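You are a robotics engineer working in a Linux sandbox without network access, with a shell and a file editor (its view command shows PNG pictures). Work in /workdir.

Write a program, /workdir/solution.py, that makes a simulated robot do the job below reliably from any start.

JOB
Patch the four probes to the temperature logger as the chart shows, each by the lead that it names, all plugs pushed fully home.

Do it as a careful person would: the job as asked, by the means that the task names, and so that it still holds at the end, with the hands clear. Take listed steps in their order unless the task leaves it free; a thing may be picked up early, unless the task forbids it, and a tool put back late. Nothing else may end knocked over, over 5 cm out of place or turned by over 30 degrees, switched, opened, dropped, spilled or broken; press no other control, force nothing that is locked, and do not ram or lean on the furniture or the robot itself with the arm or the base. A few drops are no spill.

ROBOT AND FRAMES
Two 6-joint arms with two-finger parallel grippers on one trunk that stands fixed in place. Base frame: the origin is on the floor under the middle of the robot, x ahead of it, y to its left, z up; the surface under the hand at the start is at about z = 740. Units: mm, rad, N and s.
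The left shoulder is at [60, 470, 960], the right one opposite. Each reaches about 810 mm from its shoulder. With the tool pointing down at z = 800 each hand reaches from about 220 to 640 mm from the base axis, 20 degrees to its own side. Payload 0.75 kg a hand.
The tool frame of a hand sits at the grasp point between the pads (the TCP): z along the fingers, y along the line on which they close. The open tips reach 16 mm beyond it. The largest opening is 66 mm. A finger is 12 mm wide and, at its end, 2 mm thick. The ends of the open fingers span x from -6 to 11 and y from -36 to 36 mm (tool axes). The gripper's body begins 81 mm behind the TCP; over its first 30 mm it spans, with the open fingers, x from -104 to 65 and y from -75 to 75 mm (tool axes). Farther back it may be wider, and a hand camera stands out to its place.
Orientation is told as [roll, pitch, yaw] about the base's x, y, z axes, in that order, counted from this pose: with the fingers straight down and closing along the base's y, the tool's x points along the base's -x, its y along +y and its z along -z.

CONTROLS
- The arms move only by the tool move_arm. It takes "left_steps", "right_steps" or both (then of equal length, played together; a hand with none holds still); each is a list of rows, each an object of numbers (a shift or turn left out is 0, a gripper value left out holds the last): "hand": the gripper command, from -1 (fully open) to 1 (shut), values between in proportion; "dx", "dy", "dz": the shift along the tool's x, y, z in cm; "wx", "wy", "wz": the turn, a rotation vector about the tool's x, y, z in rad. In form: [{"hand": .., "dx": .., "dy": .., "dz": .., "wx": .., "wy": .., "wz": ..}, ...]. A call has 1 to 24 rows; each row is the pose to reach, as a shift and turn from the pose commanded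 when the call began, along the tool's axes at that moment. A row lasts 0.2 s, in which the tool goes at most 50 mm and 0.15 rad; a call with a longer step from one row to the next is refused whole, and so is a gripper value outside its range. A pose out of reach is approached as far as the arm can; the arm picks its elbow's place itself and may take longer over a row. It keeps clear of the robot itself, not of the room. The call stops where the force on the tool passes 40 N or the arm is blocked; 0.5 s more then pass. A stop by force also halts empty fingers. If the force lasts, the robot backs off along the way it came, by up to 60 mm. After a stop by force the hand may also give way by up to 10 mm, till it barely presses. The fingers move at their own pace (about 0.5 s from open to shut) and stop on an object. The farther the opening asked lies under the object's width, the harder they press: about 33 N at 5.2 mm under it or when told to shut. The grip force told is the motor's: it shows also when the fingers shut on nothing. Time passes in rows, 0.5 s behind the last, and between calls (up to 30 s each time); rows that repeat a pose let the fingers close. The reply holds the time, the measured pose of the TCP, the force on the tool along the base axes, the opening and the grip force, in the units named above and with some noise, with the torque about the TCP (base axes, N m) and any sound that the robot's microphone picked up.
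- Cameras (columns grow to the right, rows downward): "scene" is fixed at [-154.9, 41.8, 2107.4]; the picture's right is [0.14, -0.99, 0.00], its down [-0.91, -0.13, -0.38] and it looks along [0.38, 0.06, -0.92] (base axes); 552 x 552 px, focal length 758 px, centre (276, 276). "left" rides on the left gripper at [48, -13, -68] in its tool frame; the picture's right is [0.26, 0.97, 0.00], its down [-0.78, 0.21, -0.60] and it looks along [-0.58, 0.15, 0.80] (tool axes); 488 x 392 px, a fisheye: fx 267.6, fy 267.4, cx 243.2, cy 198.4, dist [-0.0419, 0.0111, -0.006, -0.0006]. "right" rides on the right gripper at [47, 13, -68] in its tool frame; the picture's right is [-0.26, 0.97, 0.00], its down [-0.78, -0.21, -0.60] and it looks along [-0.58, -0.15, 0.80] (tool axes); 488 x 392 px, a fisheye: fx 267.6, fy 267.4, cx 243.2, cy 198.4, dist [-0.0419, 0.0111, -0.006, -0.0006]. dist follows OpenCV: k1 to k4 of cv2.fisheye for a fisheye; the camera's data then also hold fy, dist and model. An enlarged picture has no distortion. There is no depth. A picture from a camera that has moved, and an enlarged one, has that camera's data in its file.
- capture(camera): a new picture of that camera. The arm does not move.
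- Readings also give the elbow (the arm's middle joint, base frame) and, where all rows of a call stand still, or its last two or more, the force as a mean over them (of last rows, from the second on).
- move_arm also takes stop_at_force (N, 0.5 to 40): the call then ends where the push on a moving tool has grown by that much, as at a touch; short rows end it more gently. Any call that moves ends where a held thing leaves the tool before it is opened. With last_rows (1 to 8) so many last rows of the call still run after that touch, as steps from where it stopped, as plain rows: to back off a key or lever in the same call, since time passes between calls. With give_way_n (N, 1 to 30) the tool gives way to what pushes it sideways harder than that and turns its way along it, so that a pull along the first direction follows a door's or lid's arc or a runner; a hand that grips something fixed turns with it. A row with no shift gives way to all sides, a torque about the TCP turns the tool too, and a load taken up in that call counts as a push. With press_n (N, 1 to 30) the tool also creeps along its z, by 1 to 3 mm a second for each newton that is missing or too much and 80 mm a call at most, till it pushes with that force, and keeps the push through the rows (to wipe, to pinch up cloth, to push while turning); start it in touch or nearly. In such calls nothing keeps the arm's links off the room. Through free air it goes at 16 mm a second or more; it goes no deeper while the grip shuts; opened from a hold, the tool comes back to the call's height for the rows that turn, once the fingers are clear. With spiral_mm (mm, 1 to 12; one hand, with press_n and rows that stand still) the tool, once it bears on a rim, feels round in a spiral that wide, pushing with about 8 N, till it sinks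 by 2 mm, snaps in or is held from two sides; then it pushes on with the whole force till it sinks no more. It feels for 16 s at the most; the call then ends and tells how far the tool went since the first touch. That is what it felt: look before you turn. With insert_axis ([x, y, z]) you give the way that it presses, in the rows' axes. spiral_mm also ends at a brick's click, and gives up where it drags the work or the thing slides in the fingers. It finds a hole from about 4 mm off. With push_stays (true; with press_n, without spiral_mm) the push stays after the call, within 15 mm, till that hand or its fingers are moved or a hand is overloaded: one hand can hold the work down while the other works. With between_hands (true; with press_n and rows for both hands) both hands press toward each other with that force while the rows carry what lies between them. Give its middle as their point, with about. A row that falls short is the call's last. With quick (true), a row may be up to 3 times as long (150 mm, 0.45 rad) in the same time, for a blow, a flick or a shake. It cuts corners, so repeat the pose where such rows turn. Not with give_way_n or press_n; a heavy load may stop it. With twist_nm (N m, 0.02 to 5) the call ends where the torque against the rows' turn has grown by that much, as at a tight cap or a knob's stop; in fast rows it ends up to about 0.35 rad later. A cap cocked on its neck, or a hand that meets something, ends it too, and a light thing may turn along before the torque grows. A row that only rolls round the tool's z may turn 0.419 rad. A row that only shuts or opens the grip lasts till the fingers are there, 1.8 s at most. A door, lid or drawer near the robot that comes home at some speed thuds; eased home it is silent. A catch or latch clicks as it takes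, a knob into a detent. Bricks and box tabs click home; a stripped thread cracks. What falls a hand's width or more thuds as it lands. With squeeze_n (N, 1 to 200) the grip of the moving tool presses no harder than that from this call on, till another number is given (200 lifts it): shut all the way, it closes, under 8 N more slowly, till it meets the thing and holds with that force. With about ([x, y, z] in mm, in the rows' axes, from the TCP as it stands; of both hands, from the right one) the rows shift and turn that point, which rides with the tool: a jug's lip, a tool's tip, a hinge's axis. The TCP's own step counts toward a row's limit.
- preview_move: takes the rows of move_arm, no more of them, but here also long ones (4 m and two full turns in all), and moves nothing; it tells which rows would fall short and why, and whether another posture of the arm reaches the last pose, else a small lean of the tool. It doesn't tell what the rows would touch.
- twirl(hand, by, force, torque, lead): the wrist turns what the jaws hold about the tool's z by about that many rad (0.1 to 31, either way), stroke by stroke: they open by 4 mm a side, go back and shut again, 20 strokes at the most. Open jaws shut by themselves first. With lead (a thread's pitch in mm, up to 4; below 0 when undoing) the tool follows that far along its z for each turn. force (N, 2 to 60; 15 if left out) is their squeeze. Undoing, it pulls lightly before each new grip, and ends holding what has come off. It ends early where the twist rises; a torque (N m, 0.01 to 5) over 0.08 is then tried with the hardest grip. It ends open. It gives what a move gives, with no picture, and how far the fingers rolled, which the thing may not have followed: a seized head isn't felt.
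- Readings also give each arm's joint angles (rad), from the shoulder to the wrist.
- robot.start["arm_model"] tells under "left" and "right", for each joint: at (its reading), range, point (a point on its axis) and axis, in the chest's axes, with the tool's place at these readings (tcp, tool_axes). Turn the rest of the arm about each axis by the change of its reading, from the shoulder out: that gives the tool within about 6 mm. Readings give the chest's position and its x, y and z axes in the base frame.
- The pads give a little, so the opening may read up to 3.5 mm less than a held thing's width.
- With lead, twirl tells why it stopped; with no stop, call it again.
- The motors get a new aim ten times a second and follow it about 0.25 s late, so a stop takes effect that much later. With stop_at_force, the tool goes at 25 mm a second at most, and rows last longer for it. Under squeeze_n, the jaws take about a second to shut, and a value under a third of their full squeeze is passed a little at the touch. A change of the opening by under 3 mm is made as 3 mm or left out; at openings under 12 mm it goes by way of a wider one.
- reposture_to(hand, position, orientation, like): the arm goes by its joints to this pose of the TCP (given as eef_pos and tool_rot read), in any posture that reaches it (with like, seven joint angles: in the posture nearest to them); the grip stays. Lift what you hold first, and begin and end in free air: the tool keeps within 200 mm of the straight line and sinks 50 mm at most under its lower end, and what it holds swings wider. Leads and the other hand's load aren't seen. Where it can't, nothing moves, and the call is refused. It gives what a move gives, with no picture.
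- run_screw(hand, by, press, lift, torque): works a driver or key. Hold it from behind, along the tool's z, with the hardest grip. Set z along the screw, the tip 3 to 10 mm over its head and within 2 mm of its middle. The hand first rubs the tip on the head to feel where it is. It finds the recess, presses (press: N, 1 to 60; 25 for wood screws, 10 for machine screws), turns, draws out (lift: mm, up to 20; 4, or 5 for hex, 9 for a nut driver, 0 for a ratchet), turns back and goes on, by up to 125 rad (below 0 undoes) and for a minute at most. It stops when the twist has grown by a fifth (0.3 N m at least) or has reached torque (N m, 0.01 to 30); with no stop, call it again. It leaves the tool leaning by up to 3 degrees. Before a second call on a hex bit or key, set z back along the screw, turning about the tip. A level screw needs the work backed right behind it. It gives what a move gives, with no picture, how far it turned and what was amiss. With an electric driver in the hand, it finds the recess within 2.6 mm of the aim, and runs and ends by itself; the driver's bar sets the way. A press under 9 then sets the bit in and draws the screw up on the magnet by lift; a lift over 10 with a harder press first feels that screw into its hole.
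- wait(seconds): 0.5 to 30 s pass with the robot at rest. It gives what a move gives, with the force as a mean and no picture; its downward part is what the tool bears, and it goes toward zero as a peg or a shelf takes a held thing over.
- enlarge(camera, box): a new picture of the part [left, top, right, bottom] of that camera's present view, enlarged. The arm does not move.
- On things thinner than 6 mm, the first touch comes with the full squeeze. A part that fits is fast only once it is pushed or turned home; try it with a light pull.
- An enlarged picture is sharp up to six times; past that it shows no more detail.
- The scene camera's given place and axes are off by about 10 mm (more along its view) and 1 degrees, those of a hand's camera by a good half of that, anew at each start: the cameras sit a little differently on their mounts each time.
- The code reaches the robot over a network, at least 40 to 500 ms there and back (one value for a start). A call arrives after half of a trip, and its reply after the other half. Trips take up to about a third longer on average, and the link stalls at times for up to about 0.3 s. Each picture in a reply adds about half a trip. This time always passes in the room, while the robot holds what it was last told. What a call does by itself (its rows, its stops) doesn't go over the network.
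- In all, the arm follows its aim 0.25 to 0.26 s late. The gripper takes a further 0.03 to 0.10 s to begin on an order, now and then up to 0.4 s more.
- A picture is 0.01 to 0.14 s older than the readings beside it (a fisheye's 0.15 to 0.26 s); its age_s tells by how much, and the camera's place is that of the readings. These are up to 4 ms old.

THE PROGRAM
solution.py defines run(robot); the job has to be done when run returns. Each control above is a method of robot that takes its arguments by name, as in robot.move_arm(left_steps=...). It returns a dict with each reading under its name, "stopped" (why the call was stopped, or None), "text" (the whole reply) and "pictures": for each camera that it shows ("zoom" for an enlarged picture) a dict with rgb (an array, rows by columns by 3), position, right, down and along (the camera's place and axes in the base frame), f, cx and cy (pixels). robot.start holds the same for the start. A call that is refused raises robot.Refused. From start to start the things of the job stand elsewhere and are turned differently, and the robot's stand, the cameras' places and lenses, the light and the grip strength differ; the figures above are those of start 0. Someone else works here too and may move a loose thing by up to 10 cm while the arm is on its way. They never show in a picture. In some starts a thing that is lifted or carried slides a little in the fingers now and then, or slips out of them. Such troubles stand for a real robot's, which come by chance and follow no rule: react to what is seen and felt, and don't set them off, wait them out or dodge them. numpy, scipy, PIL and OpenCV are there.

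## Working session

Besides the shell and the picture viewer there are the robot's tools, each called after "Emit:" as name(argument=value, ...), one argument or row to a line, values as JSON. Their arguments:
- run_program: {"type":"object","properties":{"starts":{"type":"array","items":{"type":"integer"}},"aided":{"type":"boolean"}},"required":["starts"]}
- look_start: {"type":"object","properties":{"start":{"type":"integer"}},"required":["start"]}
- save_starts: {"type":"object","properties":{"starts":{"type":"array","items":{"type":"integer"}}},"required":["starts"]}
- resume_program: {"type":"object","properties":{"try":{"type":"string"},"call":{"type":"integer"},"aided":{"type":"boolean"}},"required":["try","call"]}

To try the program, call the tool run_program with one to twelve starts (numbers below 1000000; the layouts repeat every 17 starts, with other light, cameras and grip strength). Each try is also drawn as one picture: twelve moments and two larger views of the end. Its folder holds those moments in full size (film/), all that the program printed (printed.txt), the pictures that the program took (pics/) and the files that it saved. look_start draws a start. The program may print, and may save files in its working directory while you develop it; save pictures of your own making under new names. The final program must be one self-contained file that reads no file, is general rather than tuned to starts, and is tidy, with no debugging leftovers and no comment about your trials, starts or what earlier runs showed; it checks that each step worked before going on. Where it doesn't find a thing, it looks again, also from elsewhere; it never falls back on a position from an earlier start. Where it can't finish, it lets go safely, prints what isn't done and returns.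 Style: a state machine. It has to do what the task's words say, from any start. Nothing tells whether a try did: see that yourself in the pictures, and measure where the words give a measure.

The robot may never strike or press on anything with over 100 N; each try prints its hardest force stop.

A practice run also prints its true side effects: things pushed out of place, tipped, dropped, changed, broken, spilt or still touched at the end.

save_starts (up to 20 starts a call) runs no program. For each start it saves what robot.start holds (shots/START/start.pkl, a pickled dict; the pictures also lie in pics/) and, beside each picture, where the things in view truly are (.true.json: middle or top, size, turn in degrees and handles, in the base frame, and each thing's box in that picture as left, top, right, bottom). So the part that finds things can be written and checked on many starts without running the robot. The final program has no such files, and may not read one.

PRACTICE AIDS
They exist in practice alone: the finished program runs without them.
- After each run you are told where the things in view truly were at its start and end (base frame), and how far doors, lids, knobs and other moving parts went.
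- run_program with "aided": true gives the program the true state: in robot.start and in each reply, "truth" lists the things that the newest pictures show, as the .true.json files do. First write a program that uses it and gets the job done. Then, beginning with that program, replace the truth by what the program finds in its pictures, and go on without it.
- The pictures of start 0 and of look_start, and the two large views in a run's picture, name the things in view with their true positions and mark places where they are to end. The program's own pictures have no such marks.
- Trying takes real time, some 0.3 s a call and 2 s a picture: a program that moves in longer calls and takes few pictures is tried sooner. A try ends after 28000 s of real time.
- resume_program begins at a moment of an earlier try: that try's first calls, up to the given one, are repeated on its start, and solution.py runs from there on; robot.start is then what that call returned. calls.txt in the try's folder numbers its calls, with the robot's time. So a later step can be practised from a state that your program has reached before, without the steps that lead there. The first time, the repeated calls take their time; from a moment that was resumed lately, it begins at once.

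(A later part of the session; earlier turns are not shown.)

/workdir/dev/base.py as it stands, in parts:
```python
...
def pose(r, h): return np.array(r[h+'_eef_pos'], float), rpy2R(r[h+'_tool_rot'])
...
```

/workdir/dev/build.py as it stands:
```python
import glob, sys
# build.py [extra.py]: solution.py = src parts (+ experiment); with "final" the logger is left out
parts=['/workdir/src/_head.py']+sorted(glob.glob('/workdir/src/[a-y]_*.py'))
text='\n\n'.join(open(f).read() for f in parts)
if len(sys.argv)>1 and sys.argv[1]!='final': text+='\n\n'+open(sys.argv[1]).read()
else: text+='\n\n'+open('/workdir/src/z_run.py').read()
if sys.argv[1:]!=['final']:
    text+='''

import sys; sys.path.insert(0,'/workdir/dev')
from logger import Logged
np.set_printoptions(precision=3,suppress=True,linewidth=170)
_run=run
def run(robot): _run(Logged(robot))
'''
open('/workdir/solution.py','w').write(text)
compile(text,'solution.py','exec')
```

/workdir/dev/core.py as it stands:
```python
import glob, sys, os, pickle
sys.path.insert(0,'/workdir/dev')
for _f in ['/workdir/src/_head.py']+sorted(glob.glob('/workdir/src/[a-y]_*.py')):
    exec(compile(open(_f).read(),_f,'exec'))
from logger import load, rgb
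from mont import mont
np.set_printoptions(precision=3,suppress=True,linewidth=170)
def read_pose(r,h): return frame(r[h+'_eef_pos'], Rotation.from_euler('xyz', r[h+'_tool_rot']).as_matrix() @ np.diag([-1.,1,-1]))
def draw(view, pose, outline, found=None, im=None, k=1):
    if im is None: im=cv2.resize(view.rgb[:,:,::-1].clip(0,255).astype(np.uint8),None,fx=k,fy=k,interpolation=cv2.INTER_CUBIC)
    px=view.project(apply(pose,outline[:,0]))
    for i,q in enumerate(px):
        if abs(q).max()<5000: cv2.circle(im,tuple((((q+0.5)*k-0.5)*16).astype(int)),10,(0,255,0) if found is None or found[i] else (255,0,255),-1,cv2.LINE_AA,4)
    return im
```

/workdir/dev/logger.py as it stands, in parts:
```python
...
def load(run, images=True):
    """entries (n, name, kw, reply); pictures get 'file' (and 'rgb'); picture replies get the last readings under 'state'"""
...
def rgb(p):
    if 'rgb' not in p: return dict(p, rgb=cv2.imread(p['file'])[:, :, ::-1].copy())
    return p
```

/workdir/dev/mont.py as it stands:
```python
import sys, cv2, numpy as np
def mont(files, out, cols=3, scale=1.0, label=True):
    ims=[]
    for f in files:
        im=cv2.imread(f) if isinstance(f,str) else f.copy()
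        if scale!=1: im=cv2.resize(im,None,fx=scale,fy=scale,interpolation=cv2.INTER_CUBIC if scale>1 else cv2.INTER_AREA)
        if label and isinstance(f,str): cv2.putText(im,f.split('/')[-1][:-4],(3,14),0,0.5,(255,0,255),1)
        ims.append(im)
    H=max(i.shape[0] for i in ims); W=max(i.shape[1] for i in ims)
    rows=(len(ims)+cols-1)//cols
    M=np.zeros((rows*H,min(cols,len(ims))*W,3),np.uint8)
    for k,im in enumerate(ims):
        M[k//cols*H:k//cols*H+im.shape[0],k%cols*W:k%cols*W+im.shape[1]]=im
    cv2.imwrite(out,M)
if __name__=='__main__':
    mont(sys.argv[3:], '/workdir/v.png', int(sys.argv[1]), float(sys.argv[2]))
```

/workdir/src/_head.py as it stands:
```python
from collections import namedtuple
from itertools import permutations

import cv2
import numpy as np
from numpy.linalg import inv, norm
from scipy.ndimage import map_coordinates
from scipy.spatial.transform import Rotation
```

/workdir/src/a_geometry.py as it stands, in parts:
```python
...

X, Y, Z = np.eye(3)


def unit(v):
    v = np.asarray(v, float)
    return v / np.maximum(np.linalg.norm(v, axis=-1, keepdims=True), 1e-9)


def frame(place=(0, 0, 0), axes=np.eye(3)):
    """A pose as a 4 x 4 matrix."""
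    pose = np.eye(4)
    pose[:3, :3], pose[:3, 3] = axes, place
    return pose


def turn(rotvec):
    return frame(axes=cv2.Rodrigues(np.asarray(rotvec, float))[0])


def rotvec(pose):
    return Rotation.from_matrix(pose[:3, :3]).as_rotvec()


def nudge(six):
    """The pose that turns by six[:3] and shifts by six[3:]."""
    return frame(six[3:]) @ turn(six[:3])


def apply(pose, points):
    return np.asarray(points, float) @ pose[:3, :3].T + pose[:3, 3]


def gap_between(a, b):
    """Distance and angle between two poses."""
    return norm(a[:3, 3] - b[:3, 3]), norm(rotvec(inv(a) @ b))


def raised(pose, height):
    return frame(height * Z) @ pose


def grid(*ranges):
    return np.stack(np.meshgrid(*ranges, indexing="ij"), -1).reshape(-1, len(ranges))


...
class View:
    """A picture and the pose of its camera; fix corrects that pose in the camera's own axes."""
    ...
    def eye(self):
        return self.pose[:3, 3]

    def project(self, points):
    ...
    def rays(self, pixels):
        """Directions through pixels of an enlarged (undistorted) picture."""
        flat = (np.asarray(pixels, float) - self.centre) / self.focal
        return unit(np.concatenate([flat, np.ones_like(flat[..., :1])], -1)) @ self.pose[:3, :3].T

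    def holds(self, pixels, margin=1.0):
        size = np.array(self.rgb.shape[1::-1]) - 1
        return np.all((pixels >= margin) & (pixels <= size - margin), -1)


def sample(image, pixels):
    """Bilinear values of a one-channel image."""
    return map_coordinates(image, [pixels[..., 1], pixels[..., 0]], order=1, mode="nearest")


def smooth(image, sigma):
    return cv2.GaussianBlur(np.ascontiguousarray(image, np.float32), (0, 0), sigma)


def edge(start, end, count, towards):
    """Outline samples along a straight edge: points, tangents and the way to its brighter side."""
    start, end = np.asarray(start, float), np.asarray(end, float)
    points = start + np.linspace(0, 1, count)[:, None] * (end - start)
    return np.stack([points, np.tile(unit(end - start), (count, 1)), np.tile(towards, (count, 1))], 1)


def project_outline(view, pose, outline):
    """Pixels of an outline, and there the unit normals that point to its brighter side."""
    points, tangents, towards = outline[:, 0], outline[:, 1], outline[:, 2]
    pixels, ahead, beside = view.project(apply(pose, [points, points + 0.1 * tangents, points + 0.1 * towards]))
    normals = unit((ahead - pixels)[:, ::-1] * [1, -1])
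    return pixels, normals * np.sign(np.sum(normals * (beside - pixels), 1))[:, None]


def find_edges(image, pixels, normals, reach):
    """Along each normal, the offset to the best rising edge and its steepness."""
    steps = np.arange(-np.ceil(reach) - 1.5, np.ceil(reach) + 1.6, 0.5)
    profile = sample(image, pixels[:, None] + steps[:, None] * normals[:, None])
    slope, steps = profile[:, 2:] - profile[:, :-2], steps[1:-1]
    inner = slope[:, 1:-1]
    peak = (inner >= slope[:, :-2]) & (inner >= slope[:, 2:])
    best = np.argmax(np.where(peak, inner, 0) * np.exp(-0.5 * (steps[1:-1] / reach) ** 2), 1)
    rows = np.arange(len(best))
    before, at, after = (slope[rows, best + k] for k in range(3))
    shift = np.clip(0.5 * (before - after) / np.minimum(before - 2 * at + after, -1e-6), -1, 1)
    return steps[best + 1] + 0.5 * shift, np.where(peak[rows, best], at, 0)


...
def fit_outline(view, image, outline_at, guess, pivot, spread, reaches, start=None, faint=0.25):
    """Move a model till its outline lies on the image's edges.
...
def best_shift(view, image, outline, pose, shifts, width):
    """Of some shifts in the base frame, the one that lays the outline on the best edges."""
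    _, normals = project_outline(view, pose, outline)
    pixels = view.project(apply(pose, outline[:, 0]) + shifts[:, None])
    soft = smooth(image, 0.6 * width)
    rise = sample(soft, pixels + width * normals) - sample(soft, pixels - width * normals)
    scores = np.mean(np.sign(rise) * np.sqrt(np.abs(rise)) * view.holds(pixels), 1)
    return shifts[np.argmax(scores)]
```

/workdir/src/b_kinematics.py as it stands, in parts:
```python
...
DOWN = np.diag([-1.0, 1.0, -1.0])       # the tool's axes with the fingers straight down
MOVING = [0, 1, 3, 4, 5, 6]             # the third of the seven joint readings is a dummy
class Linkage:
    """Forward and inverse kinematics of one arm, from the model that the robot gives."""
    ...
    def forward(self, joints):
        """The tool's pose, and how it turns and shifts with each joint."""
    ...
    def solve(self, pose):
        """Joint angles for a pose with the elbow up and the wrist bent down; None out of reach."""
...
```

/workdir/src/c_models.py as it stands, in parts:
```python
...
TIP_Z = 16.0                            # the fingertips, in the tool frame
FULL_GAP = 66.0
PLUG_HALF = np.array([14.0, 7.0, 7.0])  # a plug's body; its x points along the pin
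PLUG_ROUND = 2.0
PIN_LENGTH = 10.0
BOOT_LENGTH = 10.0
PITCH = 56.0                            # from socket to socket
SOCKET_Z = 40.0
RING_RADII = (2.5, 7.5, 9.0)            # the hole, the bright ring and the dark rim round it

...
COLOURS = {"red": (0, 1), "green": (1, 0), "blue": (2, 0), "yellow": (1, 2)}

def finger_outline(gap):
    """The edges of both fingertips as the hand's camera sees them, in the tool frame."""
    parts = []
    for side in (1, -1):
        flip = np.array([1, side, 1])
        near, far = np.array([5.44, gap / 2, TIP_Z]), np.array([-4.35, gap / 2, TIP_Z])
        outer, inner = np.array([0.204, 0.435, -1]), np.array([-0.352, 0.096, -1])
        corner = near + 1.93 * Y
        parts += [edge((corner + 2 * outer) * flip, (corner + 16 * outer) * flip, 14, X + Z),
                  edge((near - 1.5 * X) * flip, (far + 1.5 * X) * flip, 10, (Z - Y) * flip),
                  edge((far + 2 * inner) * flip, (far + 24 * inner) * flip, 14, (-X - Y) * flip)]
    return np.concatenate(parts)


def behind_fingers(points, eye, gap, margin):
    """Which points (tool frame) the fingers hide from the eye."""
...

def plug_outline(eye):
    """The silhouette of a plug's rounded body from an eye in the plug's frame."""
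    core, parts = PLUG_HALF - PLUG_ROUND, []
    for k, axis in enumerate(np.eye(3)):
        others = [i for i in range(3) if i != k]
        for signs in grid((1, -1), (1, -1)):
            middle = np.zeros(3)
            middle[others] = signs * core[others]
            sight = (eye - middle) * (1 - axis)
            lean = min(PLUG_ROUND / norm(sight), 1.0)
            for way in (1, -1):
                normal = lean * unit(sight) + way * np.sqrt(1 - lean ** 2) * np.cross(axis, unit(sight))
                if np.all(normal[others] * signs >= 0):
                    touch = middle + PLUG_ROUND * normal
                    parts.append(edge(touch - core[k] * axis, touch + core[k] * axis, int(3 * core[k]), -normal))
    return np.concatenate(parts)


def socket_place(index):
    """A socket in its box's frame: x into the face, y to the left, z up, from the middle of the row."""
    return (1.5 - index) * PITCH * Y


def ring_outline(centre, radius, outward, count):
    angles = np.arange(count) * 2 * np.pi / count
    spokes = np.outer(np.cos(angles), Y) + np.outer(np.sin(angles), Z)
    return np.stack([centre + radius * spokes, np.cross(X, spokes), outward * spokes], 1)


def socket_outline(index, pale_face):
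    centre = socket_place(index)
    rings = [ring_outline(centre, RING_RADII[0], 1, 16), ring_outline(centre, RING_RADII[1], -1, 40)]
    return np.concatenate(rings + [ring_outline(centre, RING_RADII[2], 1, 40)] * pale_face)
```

View /workdir/v.png

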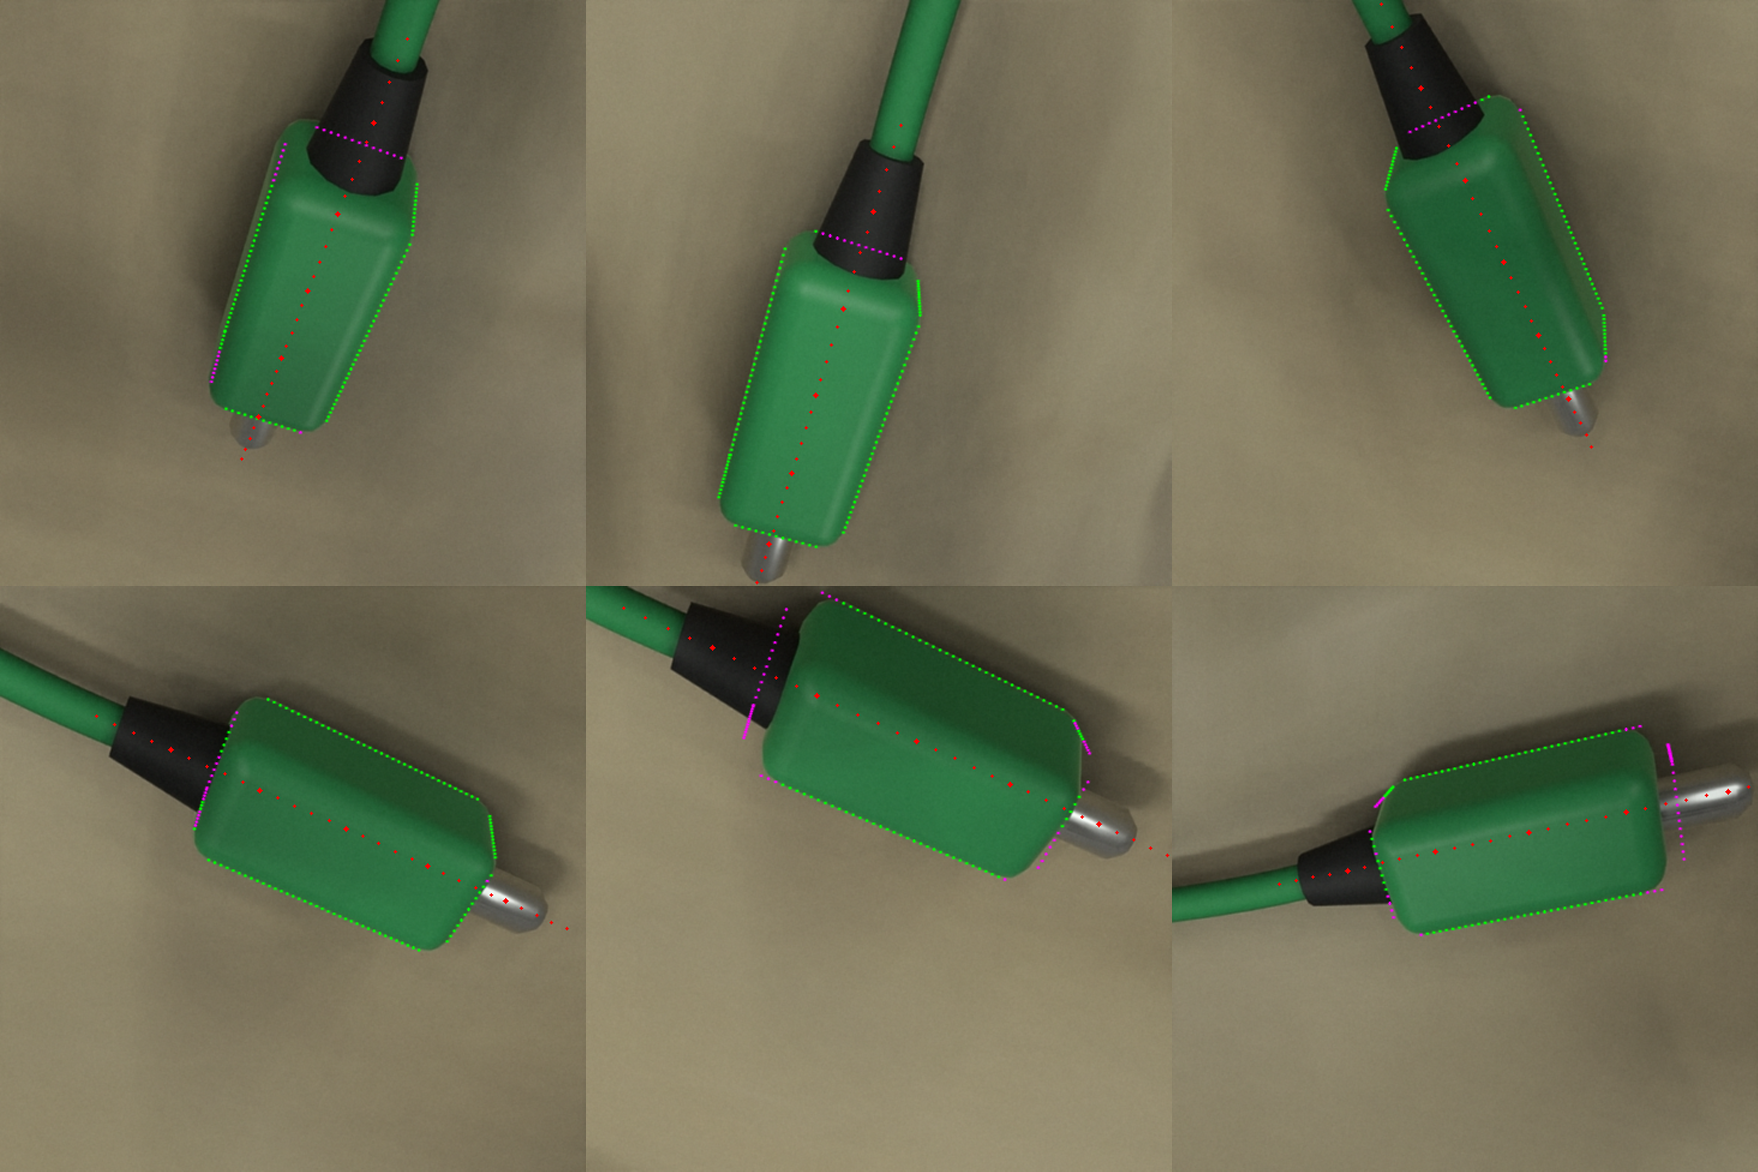

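```bash
cd /workdir; python3 - <<'EOF'
import re
s=open('src/a_geometry.py').read()
s=s.replace('''def sample(image, pixels):
    """Bilinear values of a one-channel image."""
    return map_coordinates(image, [pixels[..., 1], pixels[..., 0]], order=1, mode="nearest")
''','''def sample(image, pixels):
    """Bilinear values of a colour image."""
    where = [pixels[..., 1], pixels[..., 0]]
    return np.stack([map_coordinates(image[..., k], where, order=1, mode="nearest") for k in range(3)], -1)
''')
s=s.replace('''def edge(start, end, count, towards):
    """Outline samples along a straight edge: points, tangents and the way to its brighter side."""
    start, end = np.asarray(start, float), np.asarray(end, float)
    points = start + np.linspace(0, 1, count)[:, None] * (end - start)
    return np.stack([points, np.tile(unit(end - start), (count, 1)), np.tile(towards, (count, 1))], 1)
''','''# An outline is an array of samples, each a point, a tangent, the way in which the picture rises
# across the edge, and the mix of red, green and blue that rises.

def edge(start, end, count, towards, mix=GREY):
    points = start + np.linspace(0, 1, count)[:, None] * (end - start)
    return np.stack(np.broadcast_arrays(points, unit(end - start), towards, mix), 1)


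def ring(centre, radius, outward, count, mix=GREY):
    """A circle about the x axis; the picture rises outward (1) or inward (-1)."""
    angles = np.arange(count) * 2 * np.pi / count
    spokes = np.outer(np.cos(angles), Y) + np.outer(np.sin(angles), Z)
    return np.stack(np.broadcast_arrays(centre + radius * spokes, np.cross(X, spokes), outward * spokes, mix), 1)
''')
s=s.replace("X, Y, Z = np.eye(3)\n","X, Y, Z = np.eye(3)\nGREY = np.ones(3) / 3\n")
s=s.replace("def find_edges(image, pixels, normals, reach):","def find_edges(image, pixels, normals, mixes, reach):")
s=s.replace("    profile = sample(image, pixels[:, None] + steps[:, None] * normals[:, None])\n","    profile = np.sum(sample(image, pixels[:, None] + steps[:, None] * normals[:, None]) * mixes[:, None], -1)\n")
s=s.replace("find_edges(image, pixels, normals, reach)\n","find_edges(image, pixels, normals, outline[:, 3], reach)\n")
s=s.replace("    rise = sample(soft, pixels + width * normals) - sample(soft, pixels - width * normals)\n","    rise = sample(soft, pixels + width * normals) - sample(soft, pixels - width * normals)\n    rise = np.sum(rise * outline[:, 3], -1)\n")
open('src/a_geometry.py','w').write(s)
s=open('src/c_models.py').read()
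s=s[:s.index('def ring_outline')]+'''def socket_outline(index, pale_face):
    centre = socket_place(index)
    rings = [ring(centre, RING_RADII[0], 1, 16), ring(centre, RING_RADII[1], -1, 40)]
    return np.concatenate(rings + [ring(centre, RING_RADII[2], 1, 40)] * pale_face)
'''
s=s.replace("[14.0, 7.0, 7.0]","[15.0, 7.0, 7.0]").replace("PLUG_ROUND = 2.0","PLUG_ROUND = 2.5")
open('src/c_models.py','w').write(s)
EOF
cd dev; cat > ringcal.py <<'EOF'
from core import *
import core
s,NOM,D=pickle.load(open('/workdir/dev/ffit.pkl','rb'))
L=load('007'); Z_=[(kw['camera'],r['pictures']['zoom'],r['state']) for n,name,kw,r in L if name=='enlarge']
fix={h:inv(NOM[h])@inv(nudge(D[('/workdir/runs/005_start0',h)]))@NOM[h] for h in NOM}
ims=[]
core.RING_RADII=(2.9,7.9,9.0)
for i in (8,10,12,14,17,19,21,23):
    h,p,st=Z_[i]; v=View(p,fix[h]); im=smooth(v.rgb,0.6); tool=read_pose(st,h)
    g=frame([485,276,781]) if h=='left' else frame([486,-15,780]); r=np.arange(-20,20.1,1)
    def ol(T):
        o=np.concatenate([socket_outline(k,h=='left') for k in range(4)])
        return o[~behind_fingers(apply(inv(tool)@T,o[:,0]),apply(inv(tool),v.eye),66,1.0)]
    g=frame(best_shift(v,im,ol(g),g,grid([-8,0,8],r,r),2))@g
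    F=fit_outline(v,im,ol,g,tool,[.05,.05,.05,10,10,10],(5,4,3,2,2,1.5))
    o=ol(F.pose); px,n=project_outline(v,F.pose,o); off,stp=find_edges(im,px,n,o[:,3],2)
    rad=np.hypot((o[:,0,1]+112)%56-28,o[:,0,2]); sc=norm(v.project(apply(F.pose,o[:,0]+o[:,2]))-px,axis=1)
    print(i,h,F.pose[:3,3],np.degrees(rotvec(F.pose)),F.sigma,F.found.mean().round(2),[np.median((off/sc)[(abs(rad-q)<.01)&v.holds(px)]).round(2) for q in core.RING_RADII[:2+(h=='left')]])
    P=grid(np.arange(110,-50,-.4),np.arange(135,-135,-.4)); P=np.c_[0*P[:,0],P[:,1],P[:,0]].reshape(400,675,3)
    if i in (8,10,17,19):
        R=sample(v.rgb,v.project(apply(F.pose,P)))[...,::-1].astype(np.uint8).copy()
        for z in range(-40,110,10): cv2.line(R,(0,int((110-z)/.4)),(25 if z else 60,int((110-z)/.4)),(0,0,255),1)
        for y in range(-130,131,10): cv2.line(R,(int((135-y)/.4),385 if y%50 else 370),(int((135-y)/.4),400),(0,0,255),1)
        ims.append(R)
mont(ims,'/workdir/v.png',2,1)
EOF
python3 ringcal.py
```

```text
8 left [481.172 276.257 787.998] [-0.078  2.125 -2.695] [0.01  0.035 0.009 2.844 1.608 2.797] 0.44 [np.float64(-0.2), np.float64(-0.18), np.float64(0.2)]
10 left [482.651 274.113 788.019] [-0.302  0.555 -0.709] [0.024 0.042 0.019 2.444 1.99  2.421] 0.33 [np.float64(-0.18), np.float64(0.01), np.float64(0.01)]
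12 left [472.791 273.566 792.476] [-0.379  0.603 -0.439] [0.037 0.03  0.018 1.156 0.956 0.762] 0.88 [np.float64(-0.1), np.float64(0.07), np.float64(0.12)]
14 left [473.992 274.835 794.451] [ 0.51   0.336 -1.034] [0.02  0.032 0.016 1.513 1.076 0.856] 0.74 [np.float64(-0.14), np.float64(0.03), np.float64(0.06)]
17 right [478.409  -1.675 805.311] [0.217 0.63  0.256] [0.04  0.035 0.043 7.749 6.812 6.87 ] 0.84 [np.float64(0.1), np.float64(-0.53)]
19 right [483.608   1.054 794.701] [ 0.452  0.448 -0.61 ] [0.02  0.041 0.016 3.641 3.309 3.512] 0.47 [np.float64(0.11), np.float64(-0.76)]
21 right [477.226   0.259 795.07 ] [-0.016  0.917 -0.148] [0.035 0.042 0.026 2.271 3.247 2.002] 0.47 [np.float64(-0.07), np.float64(-0.21)]
23 right [468.935  -3.891 798.137] [ 0.057 -0.913  0.567] [0.049 0.038 0.039 1.659 1.511 1.23 ] 1.0 [np.float64(-0.04), np.float64(-0.01)]
```

View /workdir/v.png

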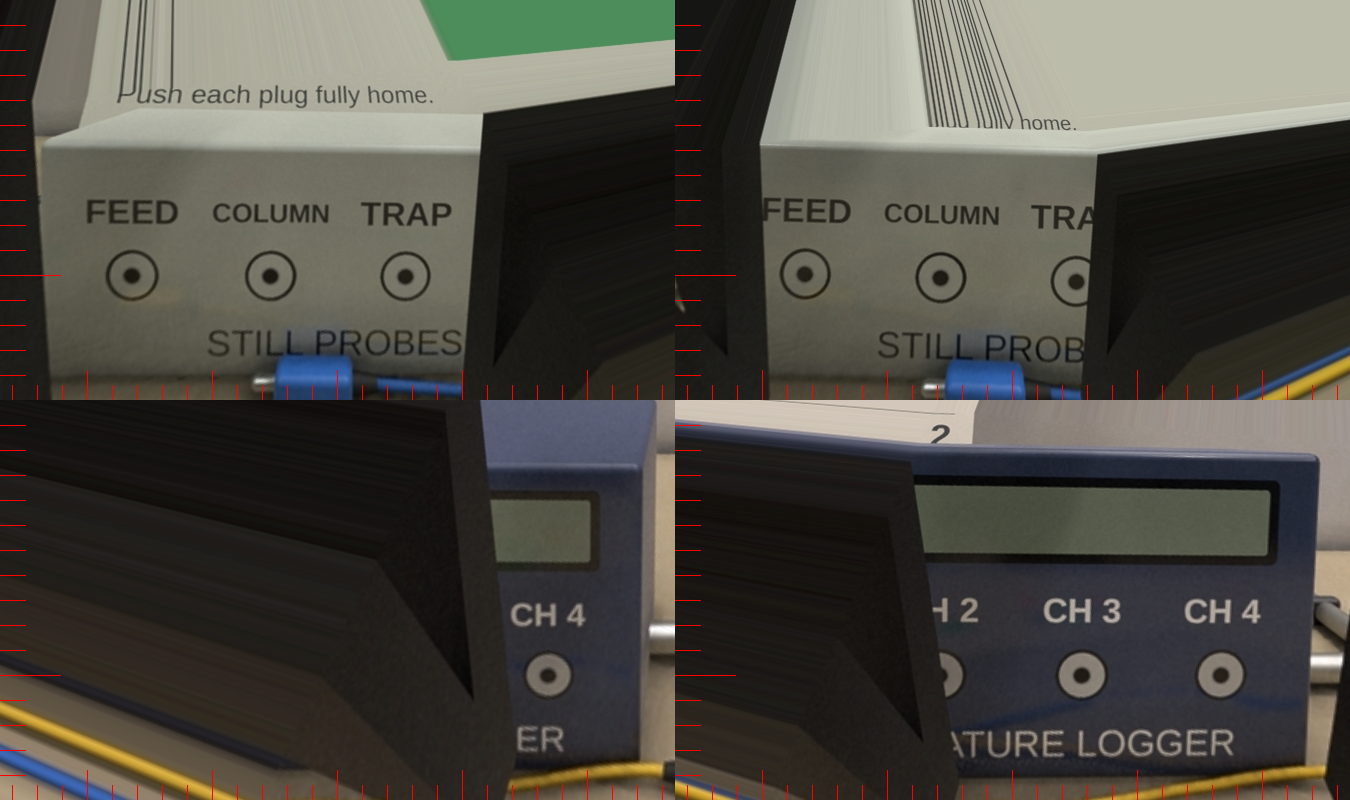

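```bash
cd /workdir/dev; sed -i 's/core.RING_RADII=(2.9,7.9,9.0)/core.RING_RADII=(3.25,9.2,10.6)/' ringcal.py; sed -i 's/(5,4,3,2,2,1.5))/(7,5,4,3,2,2,1.5))/; s/\.round(2) for q/.round(2).item() for q/' ringcal.py; python3 ringcal.py
```

```text
8 left [486.997 275.909 784.068] [ 1.353 -0.475 -0.577] [0.006 0.017 0.006 1.264 1.039 1.42 ] 1.0 [-0.04, 0.12, 0.01]
10 left [486.313 275.493 784.086] [ 1.172 -0.384 -0.876] [0.006 0.014 0.005 0.584 0.575 0.836] 1.0 [-0.02, 0.07, -0.02]
12 left [487.332 275.079 783.223] [ 1.719 -0.128  0.062] [0.011 0.018 0.012 0.879 0.697 0.707] 0.99 [0.0, 0.03, -0.0]
14 left [490.2   276.131 787.808] [ 1.843 -1.159  0.581] [0.014 0.021 0.011 1.293 1.091 0.923] 1.0 [-0.01, 0.05, -0.01]
17 right [493.748   2.431 794.051] [-0.138 -0.514  0.32 ] [0.04  0.034 0.041 7.245 6.533 5.703] 1.0 [0.04, 0.03]
19 right [481.674   1.481 795.588] [ 1.454 -2.03   1.62 ] [0.014 0.031 0.011 2.59  2.258 2.721] 1.0 [0.01, 0.14]
21 right [481.128   0.16  793.323] [ 0.8   -2.618  0.792] [0.021 0.026 0.016 1.498 2.099 1.503] 1.0 [-0.02, 0.1]
23 right [484.096  -3.146 789.972] [-0.007 -1.212  0.575] [0.049 0.037 0.038 1.977 1.804 1.393] 1.0 [0.05, 0.01]
```

View /workdir/v.png

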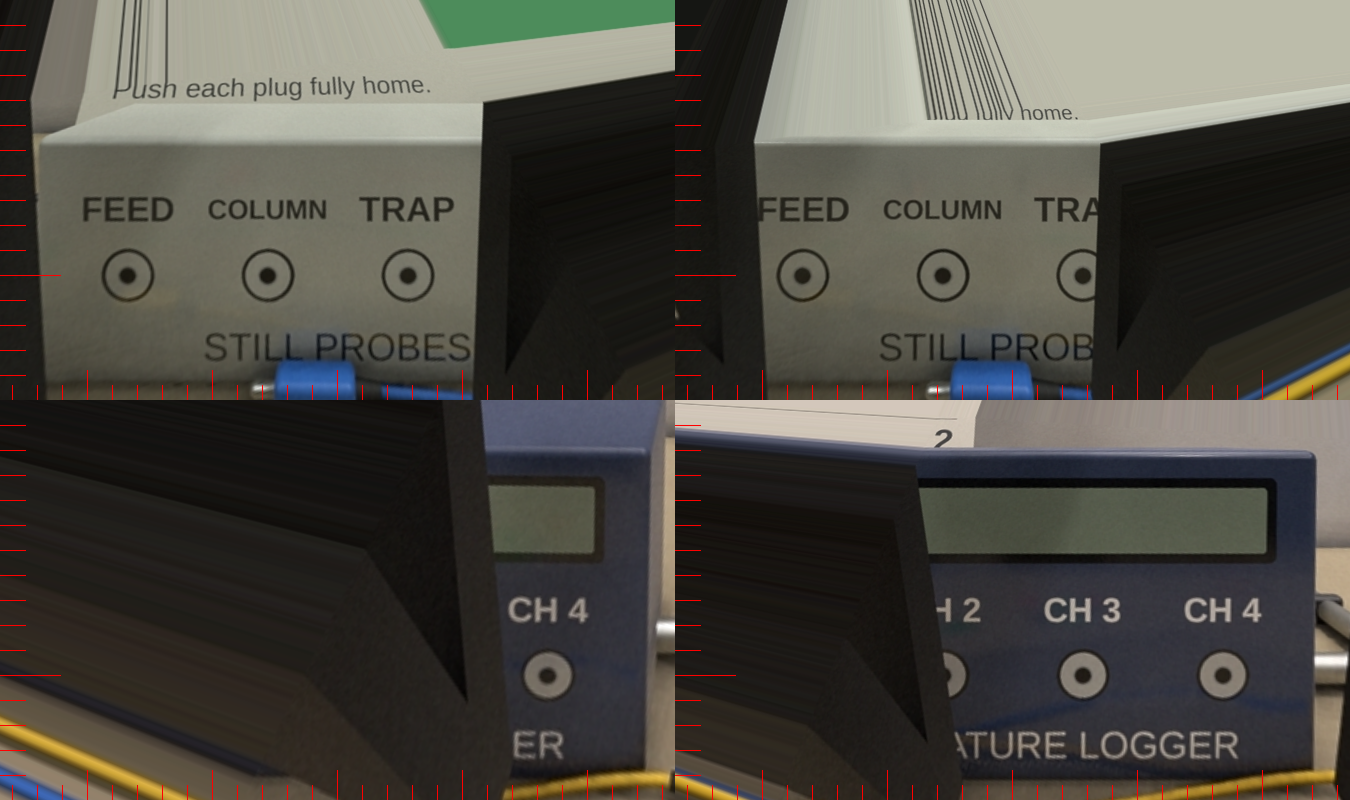

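```bash
cd /workdir; python3 - <<'EOF'
s=open('src/c_models.py').read()
s=s.replace("RING_RADII = (2.5, 7.5, 9.0)  ","RING_RADII = (3.25, 9.15, 10.6)").replace("SOCKET_Z = 40.0","SOCKET_Z = 42.0")
a=s.index('def plug_outline'); b=s.index('def socket_place')
s=s[:a]+'''def behind_plug(points, eye, margin):
    """Which points (plug frame) a plug's body hides from the eye."""
    sight = points - eye
    sight = np.where(np.abs(sight) < 1e-6, 1e-6, sight)
    ends = np.sort([(-PLUG_HALF - margin - eye) / sight, (PLUG_HALF + margin - eye) / sight], 0)
    enter, leave = ends[0].max(1), ends[1].min(1)
    return (enter < leave) & (enter < 1)


def behind_rod(points, eye, xs, radii):
    """Which points (plug frame) a round part on the plug's axis hides from the eye."""
    share = np.linspace(0.6, 0.995, 80)[:, None]
    spots = eye + share * (points - eye)[:, None]
    radius = np.interp(spots[..., 0], xs, radii, left=0, right=0)
    return np.any(norm(spots[..., 1:], axis=-1) < radius, 1)


def plug_outline(eye, colour):
    """The silhouette of a plug's rounded body and of its boot, from an eye in the plug's frame."""
    mix = colour_mix(colour)
    core, body = PLUG_HALF - PLUG_ROUND, []
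    for k, axis in enumerate(np.eye(3)):
        others = [i for i in range(3) if i != k]
        for signs in grid((1, -1), (1, -1)):
            middle = np.zeros(3)
            middle[others] = signs * core[others]
            sight = (eye - middle) * (1 - axis)
            lean = min(PLUG_ROUND / norm(sight), 1.0)
            for way in (1, -1):
                normal = lean * unit(sight) + way * np.sqrt(1 - lean ** 2) * np.cross(axis, unit(sight))
                if np.all(normal[others] * signs >= 0):
                    touch = middle + PLUG_ROUND * normal
                    body.append(edge(touch - core[k] * axis, touch + core[k] * axis, int(3 * core[k]), -normal, mix))
    body = np.concatenate(body)
    base, end = -PLUG_HALF[0], -PLUG_HALF[0] - BOOT_LENGTH
    body = body[~behind_rod(body[:, 0], eye, (end, base), np.add(BOOT_RADII, 0.7))]

    sight = unit(eye * (1 - X))
    boot = []
    for way in (1, -1):
        lean = BOOT_RADII[1] / norm(eye[1:])
        slope = (BOOT_RADII[1] - BOOT_RADII[0]) / BOOT_LENGTH
        lean = np.clip(lean + slope * (eye[0] - base) / norm(eye[1:]), -1, 1)
        normal = lean * sight + way * np.sqrt(1 - lean ** 2) * np.cross(X, sight)
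        boot.append(edge(end * X + BOOT_RADII[0] * normal, base * X + BOOT_RADII[1] * normal, 14, normal)[1:-4])
    boot = np.concatenate(boot)
    parts = [body, boot[~behind_plug(boot[:, 0], eye, 0.3)]]
    if eye[0] < base - 10:
        collar = ring(base * X, BOOT_RADII[1], 1, 48, mix)
        rim = ring(end * X, BOOT_RADII[0], 1, 48)
        clear = np.abs(rim[:, 0] @ np.cross(X, sight)) > CORD_RADIUS
        parts += [collar[collar[:, 2] @ sight > 0.3], rim[clear & (rim[:, 2] @ sight < 0)]]
    return np.concatenate(parts)


'''+s[b:]
s=s.replace("BOOT_LENGTH = 10.0\n","BOOT_LENGTH = 10.0                      # the black sleeve where the cord leaves the body\nBOOT_RADII = (3.2, 5.0)\nCORD_RADIUS = 2.0\n")
s=s.replace('''def finger_outline''','''def colour_mix(colour):
    more, less = COLOURS[colour]
    return np.eye(3)[more] - np.eye(3)[less]


def finger_outline''')
open('src/c_models.py','w').write(s)
EOF
cat > src/d_arm.py <<'EOF'
# --------------------------------------------------------------------------- the arms

ROW_KEYS = ("dx", "dy", "dz", "wx", "wy", "wz")
DEAD_BAND = np.array([0.0055, 0.007, 0.006, 0.005, 0.0045, 0.008])    # rad that a joint lags by friction


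class Setback(Exception):
    """A step did not work; the state machine decides how to go on."""


def tool_pose(place, yaw=0.0, tilt=0.0, roll=0.0):
    """Fingers down, then tilted forward, rolled about the forward line and turned about the vertical."""
    return frame(place) @ turn(yaw * Z) @ turn(roll * X) @ turn(-tilt * Y) @ frame(axes=DOWN)


def hand_value(gap):
    return float(np.clip(1 - 2 * gap / FULL_GAP, -1, 1))


class Arm:
    """One arm with its gripper and camera. Poses are in the base frame as this arm reads it."""

    def __init__(self, robot, name):
        self.robot, self.name, self.side = robot, name, 1 if name == "left" else -1
        start = robot.start
        chest = frame(start["chest position"], np.transpose(start["chest axes"]))
        self.linkage = Linkage(start["arm_model"][name], chest)
        self.read(start)
        self.aim = self.pose
        self.lag = np.zeros(6)
        self.lens = {key: value for key, value in start["pictures"][name].items() if key != "rgb"}
        self.lens_size = np.array(start["pictures"][name]["rgb"].shape[1::-1])
        self.mount = inv(self.pose) @ View(self.lens).pose
        self.fix = np.eye(4)
        self.balance = np.ones(3)

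    def read(self, reply):
        def value(key):
            return np.array(reply[f"{self.name}_{key}"], float)

        self.pose = frame(value("eef_pos"), Rotation.from_euler("xyz", value("tool_rot")).as_matrix() @ DOWN)
        self.joints = value("joint angles")[MOVING]
        self.gap, self.force = float(value("finger_gap")), value("ft_force")

    def angles(self, pose):
        joints = self.linkage.solve(pose)
        if joints is None:
            raise Setback("a pose is out of reach")
        return joints

    def play(self, aims, gap=None, **options):
        """Command a list of poses, a row each. Returns the last reply."""
        for first in range(0, len(aims), 24):
            part, rows = aims[first:first + 24], []
            for aim in part:
                step = inv(self.aim) @ aim
                rows.append(dict(zip(ROW_KEYS, map(float, np.r_[step[:3, 3] / 10, rotvec(step)]))))
                if gap is not None:
                    rows[-1]["hand"] = hand_value(gap)
            aim_before, before = self.linkage.solve(self.aim), self.linkage.solve(self.pose)
            reply = self.robot.move_arm(**{f"{self.name}_steps": rows}, **options)
            self.read(reply)
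            self.aim = part[-1]
            ends = [self.linkage.solve(self.aim), self.linkage.solve(self.pose), aim_before, before]
            if reply["stopped"] or "press_n" in options or any(end is None for end in ends):
                self.aim, self.lag = self.pose, np.zeros(6)
                break
            moved = ends[1] - before
            pulled = np.clip(self.lag + ends[0] - aim_before - moved, -DEAD_BAND, DEAD_BAND)
            self.lag = np.where(np.abs(moved) > 2 * DEAD_BAND, np.sign(moved) * DEAD_BAND, pulled)
        return reply

    def path(self, start, end, step):
        """Rows along a straight line; the tool turns the way its joints would take it."""
        first, last = self.angles(start), self.angles(end)
        distance, angle = gap_between(start, end)
        count = int(np.ceil(max(distance / step, angle / 0.11, np.abs(last - first).max() / 0.2, 1)))
        while True:
            aims = [start]
            for share in np.arange(1, count) / count:
                between = self.linkage.forward(first + share * (last - first))[0]
                aims.append(frame(start[:3, 3] + share * (end - start)[:3, 3], between[:3, :3]))
            aims.append(end)
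            if all(gap_between(a, b)[1] < 0.14 for a, b in zip(aims, aims[1:])):
                return aims[1:]
            count += 2

    def go(self, *poses, gap=None, step=40.0):
        """Move through free air by way of the given poses."""
        aims, start = [], self.aim
        for pose in poses:
            aims += self.path(start, pose, step)
            start = pose
        reply = self.play(aims + [start], gap)
        if reply["stopped"]:
            raise Setback(f"a move was stopped ({reply['stopped']})")

    def creep(self, target, point=np.zeros(3), step=10.0, **options):
        """A short, exact move: each joint's aim is led by as much as its friction holds it back."""
        now, wanted = self.angles(self.pose), self.angles(target)
        _, slopes = self.linkage.forward(now)
        lever = self.pose[:3, :3] @ point
        effect = (wanted - now) * norm(slopes[3:] + np.cross(slopes[:3].T, lever).T, axis=0)
        lead = np.where(np.abs(effect) > 0.15, np.sign(effect) * DEAD_BAND, 0.5 * self.lag)
        change = np.where(np.abs(effect) > 0.15, wanted - now, 0) + lead - self.lag
        aim = self.angles(self.aim)
        end = self.linkage.forward(aim + change)[0] @ inv(self.linkage.forward(aim)[0]) @ self.aim
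        return self.play(self.path(self.aim, end, step) + [end] * 2, **options)

    def set_gap(self, gap):
        self.play([self.aim] * 2, gap)

    def look(self, points, margin=0.0):
        """An enlarged picture of the given points and a margin (mm) round them."""
        camera = View(self.lens)
        camera.pose = self.pose @ self.mount @ self.fix
        points = np.reshape(points, (-1, 3))
        pixels = camera.project(points)
        pad = margin * camera.focal[0] / norm(points - camera.eye, axis=1, keepdims=True)
        low = np.clip((pixels - pad).min(0), 0, self.lens_size - 60)
        high = np.clip((pixels + pad).max(0), low + 60, self.lens_size)
        box = [int(v) for v in np.r_[low, high]]
        return self.view(self.robot.enlarge(camera=self.name, box=box)["pictures"]["zoom"])

    def view(self, picture):
        """A picture of this hand's camera with the table's tint taken out; .tool is the tool's pose in it."""
        view = View(picture, self.fix)
        view.tool = view.pose @ inv(self.mount @ self.fix)
        view.rgb = view.rgb * self.balance.astype(np.float32)
        return view
EOF
cat > src/e_vision.py <<'EOF'
# --------------------------------------------------------------------------- finding things in pictures

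def fit_fingers(view, gap):
    """Where the fingers truly are, as seen by a camera that sits a little off on its mount."""
    image, outline = 100 * np.log(smooth(view.rgb, 0.7) + 30), finger_outline(gap)
    steps = np.arange(-13.5, 13.6, 1.5)
    shift = best_shift(view, image, outline, view.tool, grid(steps, steps, steps) @ view.tool[:3, :3].T, 5)
    return fit_outline(view, image, lambda pose: outline, view.tool, view.pose, [0.007] * 3 + [6] * 3,
                       (12, 8, 5, 3, 2, 1.5), start=frame(shift) @ view.tool)


def fit_plug(view, colour, gap, guess, pivot, spread, reach, start=None):
    """Refine a plug's pose; reach (mm) is how far its edges may lie from where they are expected."""
    def outline_at(pose):
        outline = plug_outline(apply(inv(pose), view.eye), colour)
        to_tool = inv(view.tool)
        return outline[~behind_fingers(apply(to_tool @ pose, outline[:, 0]), apply(to_tool, view.eye), gap, -0.5)]

    scale = view.focal[0] / norm(guess[:3, 3] - view.eye)
    reaches = np.r_[np.geomspace(max(reach * scale, 3), 2, 6), 2]
    return fit_outline(view, smooth(view.rgb, 0.9), outline_at, guess, pivot, spread, reaches, start)


def colour_masks(rgb):
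    """For each lead's colour, where a white-balanced picture shows it."""
    red, green, blue = np.moveaxis(smooth(rgb, 0.7), -1, 0)
    return {"red": red - np.maximum(green, blue) > 0.38 * (red + 20),
            "green": green - np.maximum(red, blue) > 0.17 * (green + 20),
            "blue": (blue - red > 0.62 * (blue + 20)) & (blue - green > 0.25 * blue) & (blue > 70),
            "yellow": (green - blue > 0.33 * (green + 20)) & (red > 0.8 * green)}
EOF
cat > dev/exp2.py <<'EOF'
def calibrate(arm):
    arm.go(tool_pose([300, arm.side*400, 940]), gap=50)
    v=arm.look(apply(arm.pose,finger_outline(50)[:,0]),10)
    w=np.median(v.rgb[:200].reshape(-1,3),0); arm.balance=w.mean()/w
    F=fit_fingers(v,arm.gap); arm.fix=inv(arm.mount)@inv(F.pose)@v.pose
    print('fix',arm.fix[:3,3],rotvec(arm.fix),F.found.mean())
def see_plug(arm,colour,g,margin):
    v=arm.look(g[:3,3],margin)
    m=colour_masks(v.rgb)[colour].astype(np.uint8); k=int(9*v.focal[0]/norm(g[:3,3]-v.eye))|1
    m=cv2.morphologyEx(m,cv2.MORPH_OPEN,cv2.getStructuringElement(cv2.MORPH_ELLIPSE,(k,k)))
    ys,xs=np.nonzero(m); c=np.array([xs.mean(),ys.mean()])
    st=g.copy(); st[:3,3]=v.eye+v.rays(c)*norm(g[:3,3]-v.eye)
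    F=fit_plug(v,colour,arm.gap,g,g,[.05,.05,.3,15,15,15],4,st)
    print('plug',F.pose[:3,3],np.degrees(Rotation.from_matrix(F.pose[:3,:3]).as_euler('xyz')),F.found.mean().round(2),F.sigma)
    return F.pose
def see_box(arm,box,idx,held,search):
    v=arm.look([apply(box,socket_place(idx)),apply(arm.pose@held,[-25,0,0])],16); im=smooth(v.rgb,0.8)
    H=fit_plug(v,'green',arm.gap,v.tool@held,v.tool@held,[.03,.1,.03,3,1,3],2); held=inv(v.tool)@H.pose
    def ol(T):
        o=np.concatenate([socket_outline(k,arm.side>0) for k in range(4)]); P=apply(T,o[:,0])
        a,e=apply(inv(H.pose),P),apply(inv(H.pose),v.eye)
        hid=behind_fingers(apply(inv(v.tool),P),apply(inv(v.tool),v.eye),arm.gap,1.0)|behind_plug(a,e,.5)|behind_rod(a,e,(15,25.5),(3,3))
        return o[~hid&v.holds(v.project(P))]
    st=box
    if search:
        r=np.arange(-search,search+.1,1); o=socket_outline(idx,arm.side>0)
        st=frame(best_shift(v,im,o,box,grid([-6,0,6],r,r),3))@box
    F=fit_outline(v,im,ol,box,v.tool,[.01,.01,.01,4,4,4] if search else [.003]*3+[1]*3,(8,6,4,3,2,2),st)
    rel=inv(F.pose@frame(socket_place(idx)))@H.pose
    print('  tip',apply(rel,[25,0,0]),np.degrees(rotvec(rel)),'held',held[:3,3],np.degrees(rotvec(held@turn([0,0,0])@inv(HELD))),'box',F.pose[:3,3],'found',H.found.mean().round(2),F.found.mean().round(2),len(F.found),'F',arm.force,'gap',arm.gap)
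    return F.pose,held
TILT=0.35
GRIP=tool_pose([1,0,-3.3],0,TILT)@frame([-.5,0,-TIP_Z]); HELD=inv(GRIP)
def run(robot):
    L,R=Arm(robot,'left'),Arm(robot,'right')
    R.go(tool_pose([330,-300,1000]))
    calibrate(L)
    g=frame([396,504,747])@turn([0,0,1.41])
    L.go(raised(g@GRIP,45),gap=30); g=see_plug(L,'green',g,45)
    L.go(raised(g@GRIP,16)); g=see_plug(L,'green',g,30)
    for k in range(3):
        T=raised(g@GRIP,16); L.creep(T); print('err',L.pose[:3,3]-T[:3,3],L.lag)
    g=see_plug(L,'green',g,30)
    for k in range(2):
        T=g@GRIP; L.creep(T); print('err',L.pose[:3,3]-T[:3,3],L.lag,L.force)
    g=see_plug(L,'green',g,30); print('in tool',(inv(L.pose)@g)[:3,3],HELD[:3,3])
    L.set_gap(0); print('gap',L.gap); L.look(g[:3,3],30)
    box=frame([486,276,783]); idx=3; held=HELD
    def goal(back): return box@frame(socket_place(idx)-X*(25+back))@inv(held)
    L.go(raised(L.aim,45),goal(50),step=25)
    box,held=see_box(L,box,idx,held,15)
    for back in (20,8,8,3,3,1):
        L.creep(goal(back),apply(held,[25,0,0])); box,held=see_box(L,box,idx,held,0)
    d=box[:3,0]
    for k in range(16):
        r=L.play([frame(2*d)@L.aim]*3); print([l for l in r['text'].split('\n') if not l.startswith(('left','right','chest','t:'))], L.pose[:3,3]); box,held=see_box(L,box,idx,held,0)
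        if L.force[0]<-28: break
    L.play([frame(-1.0*d*max(0,-L.force[0])/1.5)@L.aim]*3); box,held=see_box(L,box,idx,held,0)
    L.set_gap(30); L.go(raised(L.aim,25)); L.look(apply(box,socket_place(idx)-X*20),40)
    L.go(raised(L.aim,100)); robot.capture(camera='left')
EOF
python3 dev/build.py dev/exp2.py
```

```text
(no output)
```

Emit:
run_program(
  starts=[0],
  aided=true,
)

```text
start 0: the program crashed; ended at 22 s after 18 calls; force stops 0; side effects: green lead a is still touched; picture: runs/008_start0/film.png
truly, at the start (base frame, mm): yellow lead middle [466.0, 97.0, 744.0]; yellow plug middle [449.0, 367.0, 747.0], turned -80.0 degrees; yellow plug middle [476.0, -172.0, 747.0], turned 49.0 degrees; red lead middle [267.0, 88.0, 743.0]; red plug middle [263.0, 357.0, 747.0], turned -158.0 degrees; red plug middle [272.0, -182.0, 747.0], turned -133.0 degrees; blue lead middle [453.0, 17.0, 743.0]; blue plug middle [475.0, 284.0, 747.0], turned -24.0 degrees; blue plug middle [432.0, -250.0, 747.0], turned -84.0 degrees; green lead middle [358.0, 237.0, 743.0]; green plug middle [396.0, 504.0, 747.0], turned -116.0 degrees; green plug middle [321.0, -30.0, 747.0], turned -84.0 degrees
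truly, at the end (base frame, mm): yellow lead middle [466.0, 97.0, 744.0]; yellow plug middle [449.0, 367.0, 747.0], turned -80.0 degrees; yellow plug middle [476.0, -172.0, 747.0], turned 49.0 degrees; red lead middle [267.0, 88.0, 743.0]; red plug middle [263.0, 357.0, 747.0], turned 77.0 degrees; red plug middle [272.0, -182.0, 747.0], turned 139.0 degrees; blue lead middle [453.0, 17.0, 743.0]; blue plug middle [475.0, 284.0, 747.0], turned -24.0 degrees; blue plug middle [432.0, -250.0, 747.0], turned -84.0 degrees; green lead middle [268.0, 106.0, 752.0]; green plug middle [406.0, 195.0, 783.0], turned -123.0 degrees; green plug middle [351.0, -96.0, 747.0], turned -116.0 degrees; patch chart middle [730.0, 271.0, 903.0], turned -83.0 degrees
-0.412] [-0.005 -0.007  0.006  0.005  0.004  0.001] [ 3.3 -0.7 -1.8]
plug [399.08  510.916 748.037] [ 0.564 -3.431 80.955] 0.71 [0.012 0.007 0.003 0.294 0.055 0.252]
in tool [-1.523 -0.577 12.847] [ 0.308  0.    12.557]
gap 12.9
Traceback (most recent call last):
  File "solution.py", line 601, in run
    def run(robot): _run(Logged(robot))
                    ~~~~^^^^^^^^^^^^^^^
  File "solution.py", line 585, in run
    box,held=see_box(L,box,idx,held,15)
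             ~~~~~~~^^^^^^^^^^^^^^^^^^^
  File "solution.py", line 562, in see_box
    F=fit_outline(v,im,ol,box,v.tool,[.01,.01,.01,4,4,4] if search else [.003]*3+[1]*3,(8,6,4,3,2,2),st)
  File "solution.py", line 164, in fit_outline
    usable = steepness > max(faint * np.percentile(steepness, 85), 1.0)
                                     ~~~~~~~~~~~~~^^^^^^^^^^^^^^^
IndexError: index -1 is out of bounds for axis 0 with size 0
```

```bash
cd /workdir; cat runs/008_start0/printed.txt | cut -c1-230 | head -40; python3 - <<'EOF'
import sys; sys.path.insert(0,'dev')
from mont import mont
import glob
z=sorted(glob.glob('runs/008_start0/pics/*_zoom.png'))
print(len(z)); mont([z[i] for i in (4,5,6,8,12,17,-2,-1) if i<len(z)],'v.png',4,0.9)
EOF
```

```text
fix [-0.676  4.37   9.417] [ 0.     0.002 -0.006] 0.9868421052631579
plug [397.354 510.969 747.137] [ 0.108 -2.924 81.259] 0.88 [0.014 0.015 0.005 0.447 0.069 0.594]
plug [398.517 511.069 747.688] [ 0.319 -3.218 81.058] 0.82 [0.01  0.009 0.003 0.292 0.052 0.328]
err [-0.555  0.162  0.155] [ 0.002  0.006 -0.005 -0.005  0.004  0.003]
err [ 0.745 -1.838 -0.645] [-0.005 -0.007  0.005  0.003 -0.004  0.001]
err [-0.555  1.662  0.355] [-0.004 -0.004 -0.005 -0.     0.004 -0.001]
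plug [398.462 510.667 748.053] [ 0.464 -3.192 81.176] 0.84 [0.01  0.008 0.003 0.25  0.051 0.292]
err [ 1.859 -0.834 -0.312] [ 0.003  0.007 -0.004 -0.005 -0.004 -0.005] [-5.4  1.4  5.6]
err [-0.241 -1.334 -0.412] [-0.005 -0.007  0.006  0.005  0.004  0.001] [ 3.3 -0.7 -1.8]
plug [399.08  510.916 748.037] [ 0.564 -3.431 80.955] 0.71 [0.012 0.007 0.003 0.294 0.055 0.252]
in tool [-1.523 -0.577 12.847] [ 0.308  0.    12.557]
gap 12.9
Traceback (most recent call last):
  File "solution.py", line 601, in run
    def run(robot): _run(Logged(robot))
                    ~~~~^^^^^^^^^^^^^^^
  File "solution.py", line 585, in run
    box,held=see_box(L,box,idx,held,15)
             ~~~~~~~^^^^^^^^^^^^^^^^^^^
  File "solution.py", line 562, in see_box
    F=fit_outline(v,im,ol,box,v.tool,[.01,.01,.01,4,4,4] if search else [.003]*3+[1]*3,(8,6,4,3,2,2),st)
  File "solution.py", line 164, in fit_outline
    usable = steepness > max(faint * np.percentile(steepness, 85), 1.0)
                                     ~~~~~~~~~~~~~^^^^^^^^^^^^^^^
7
```

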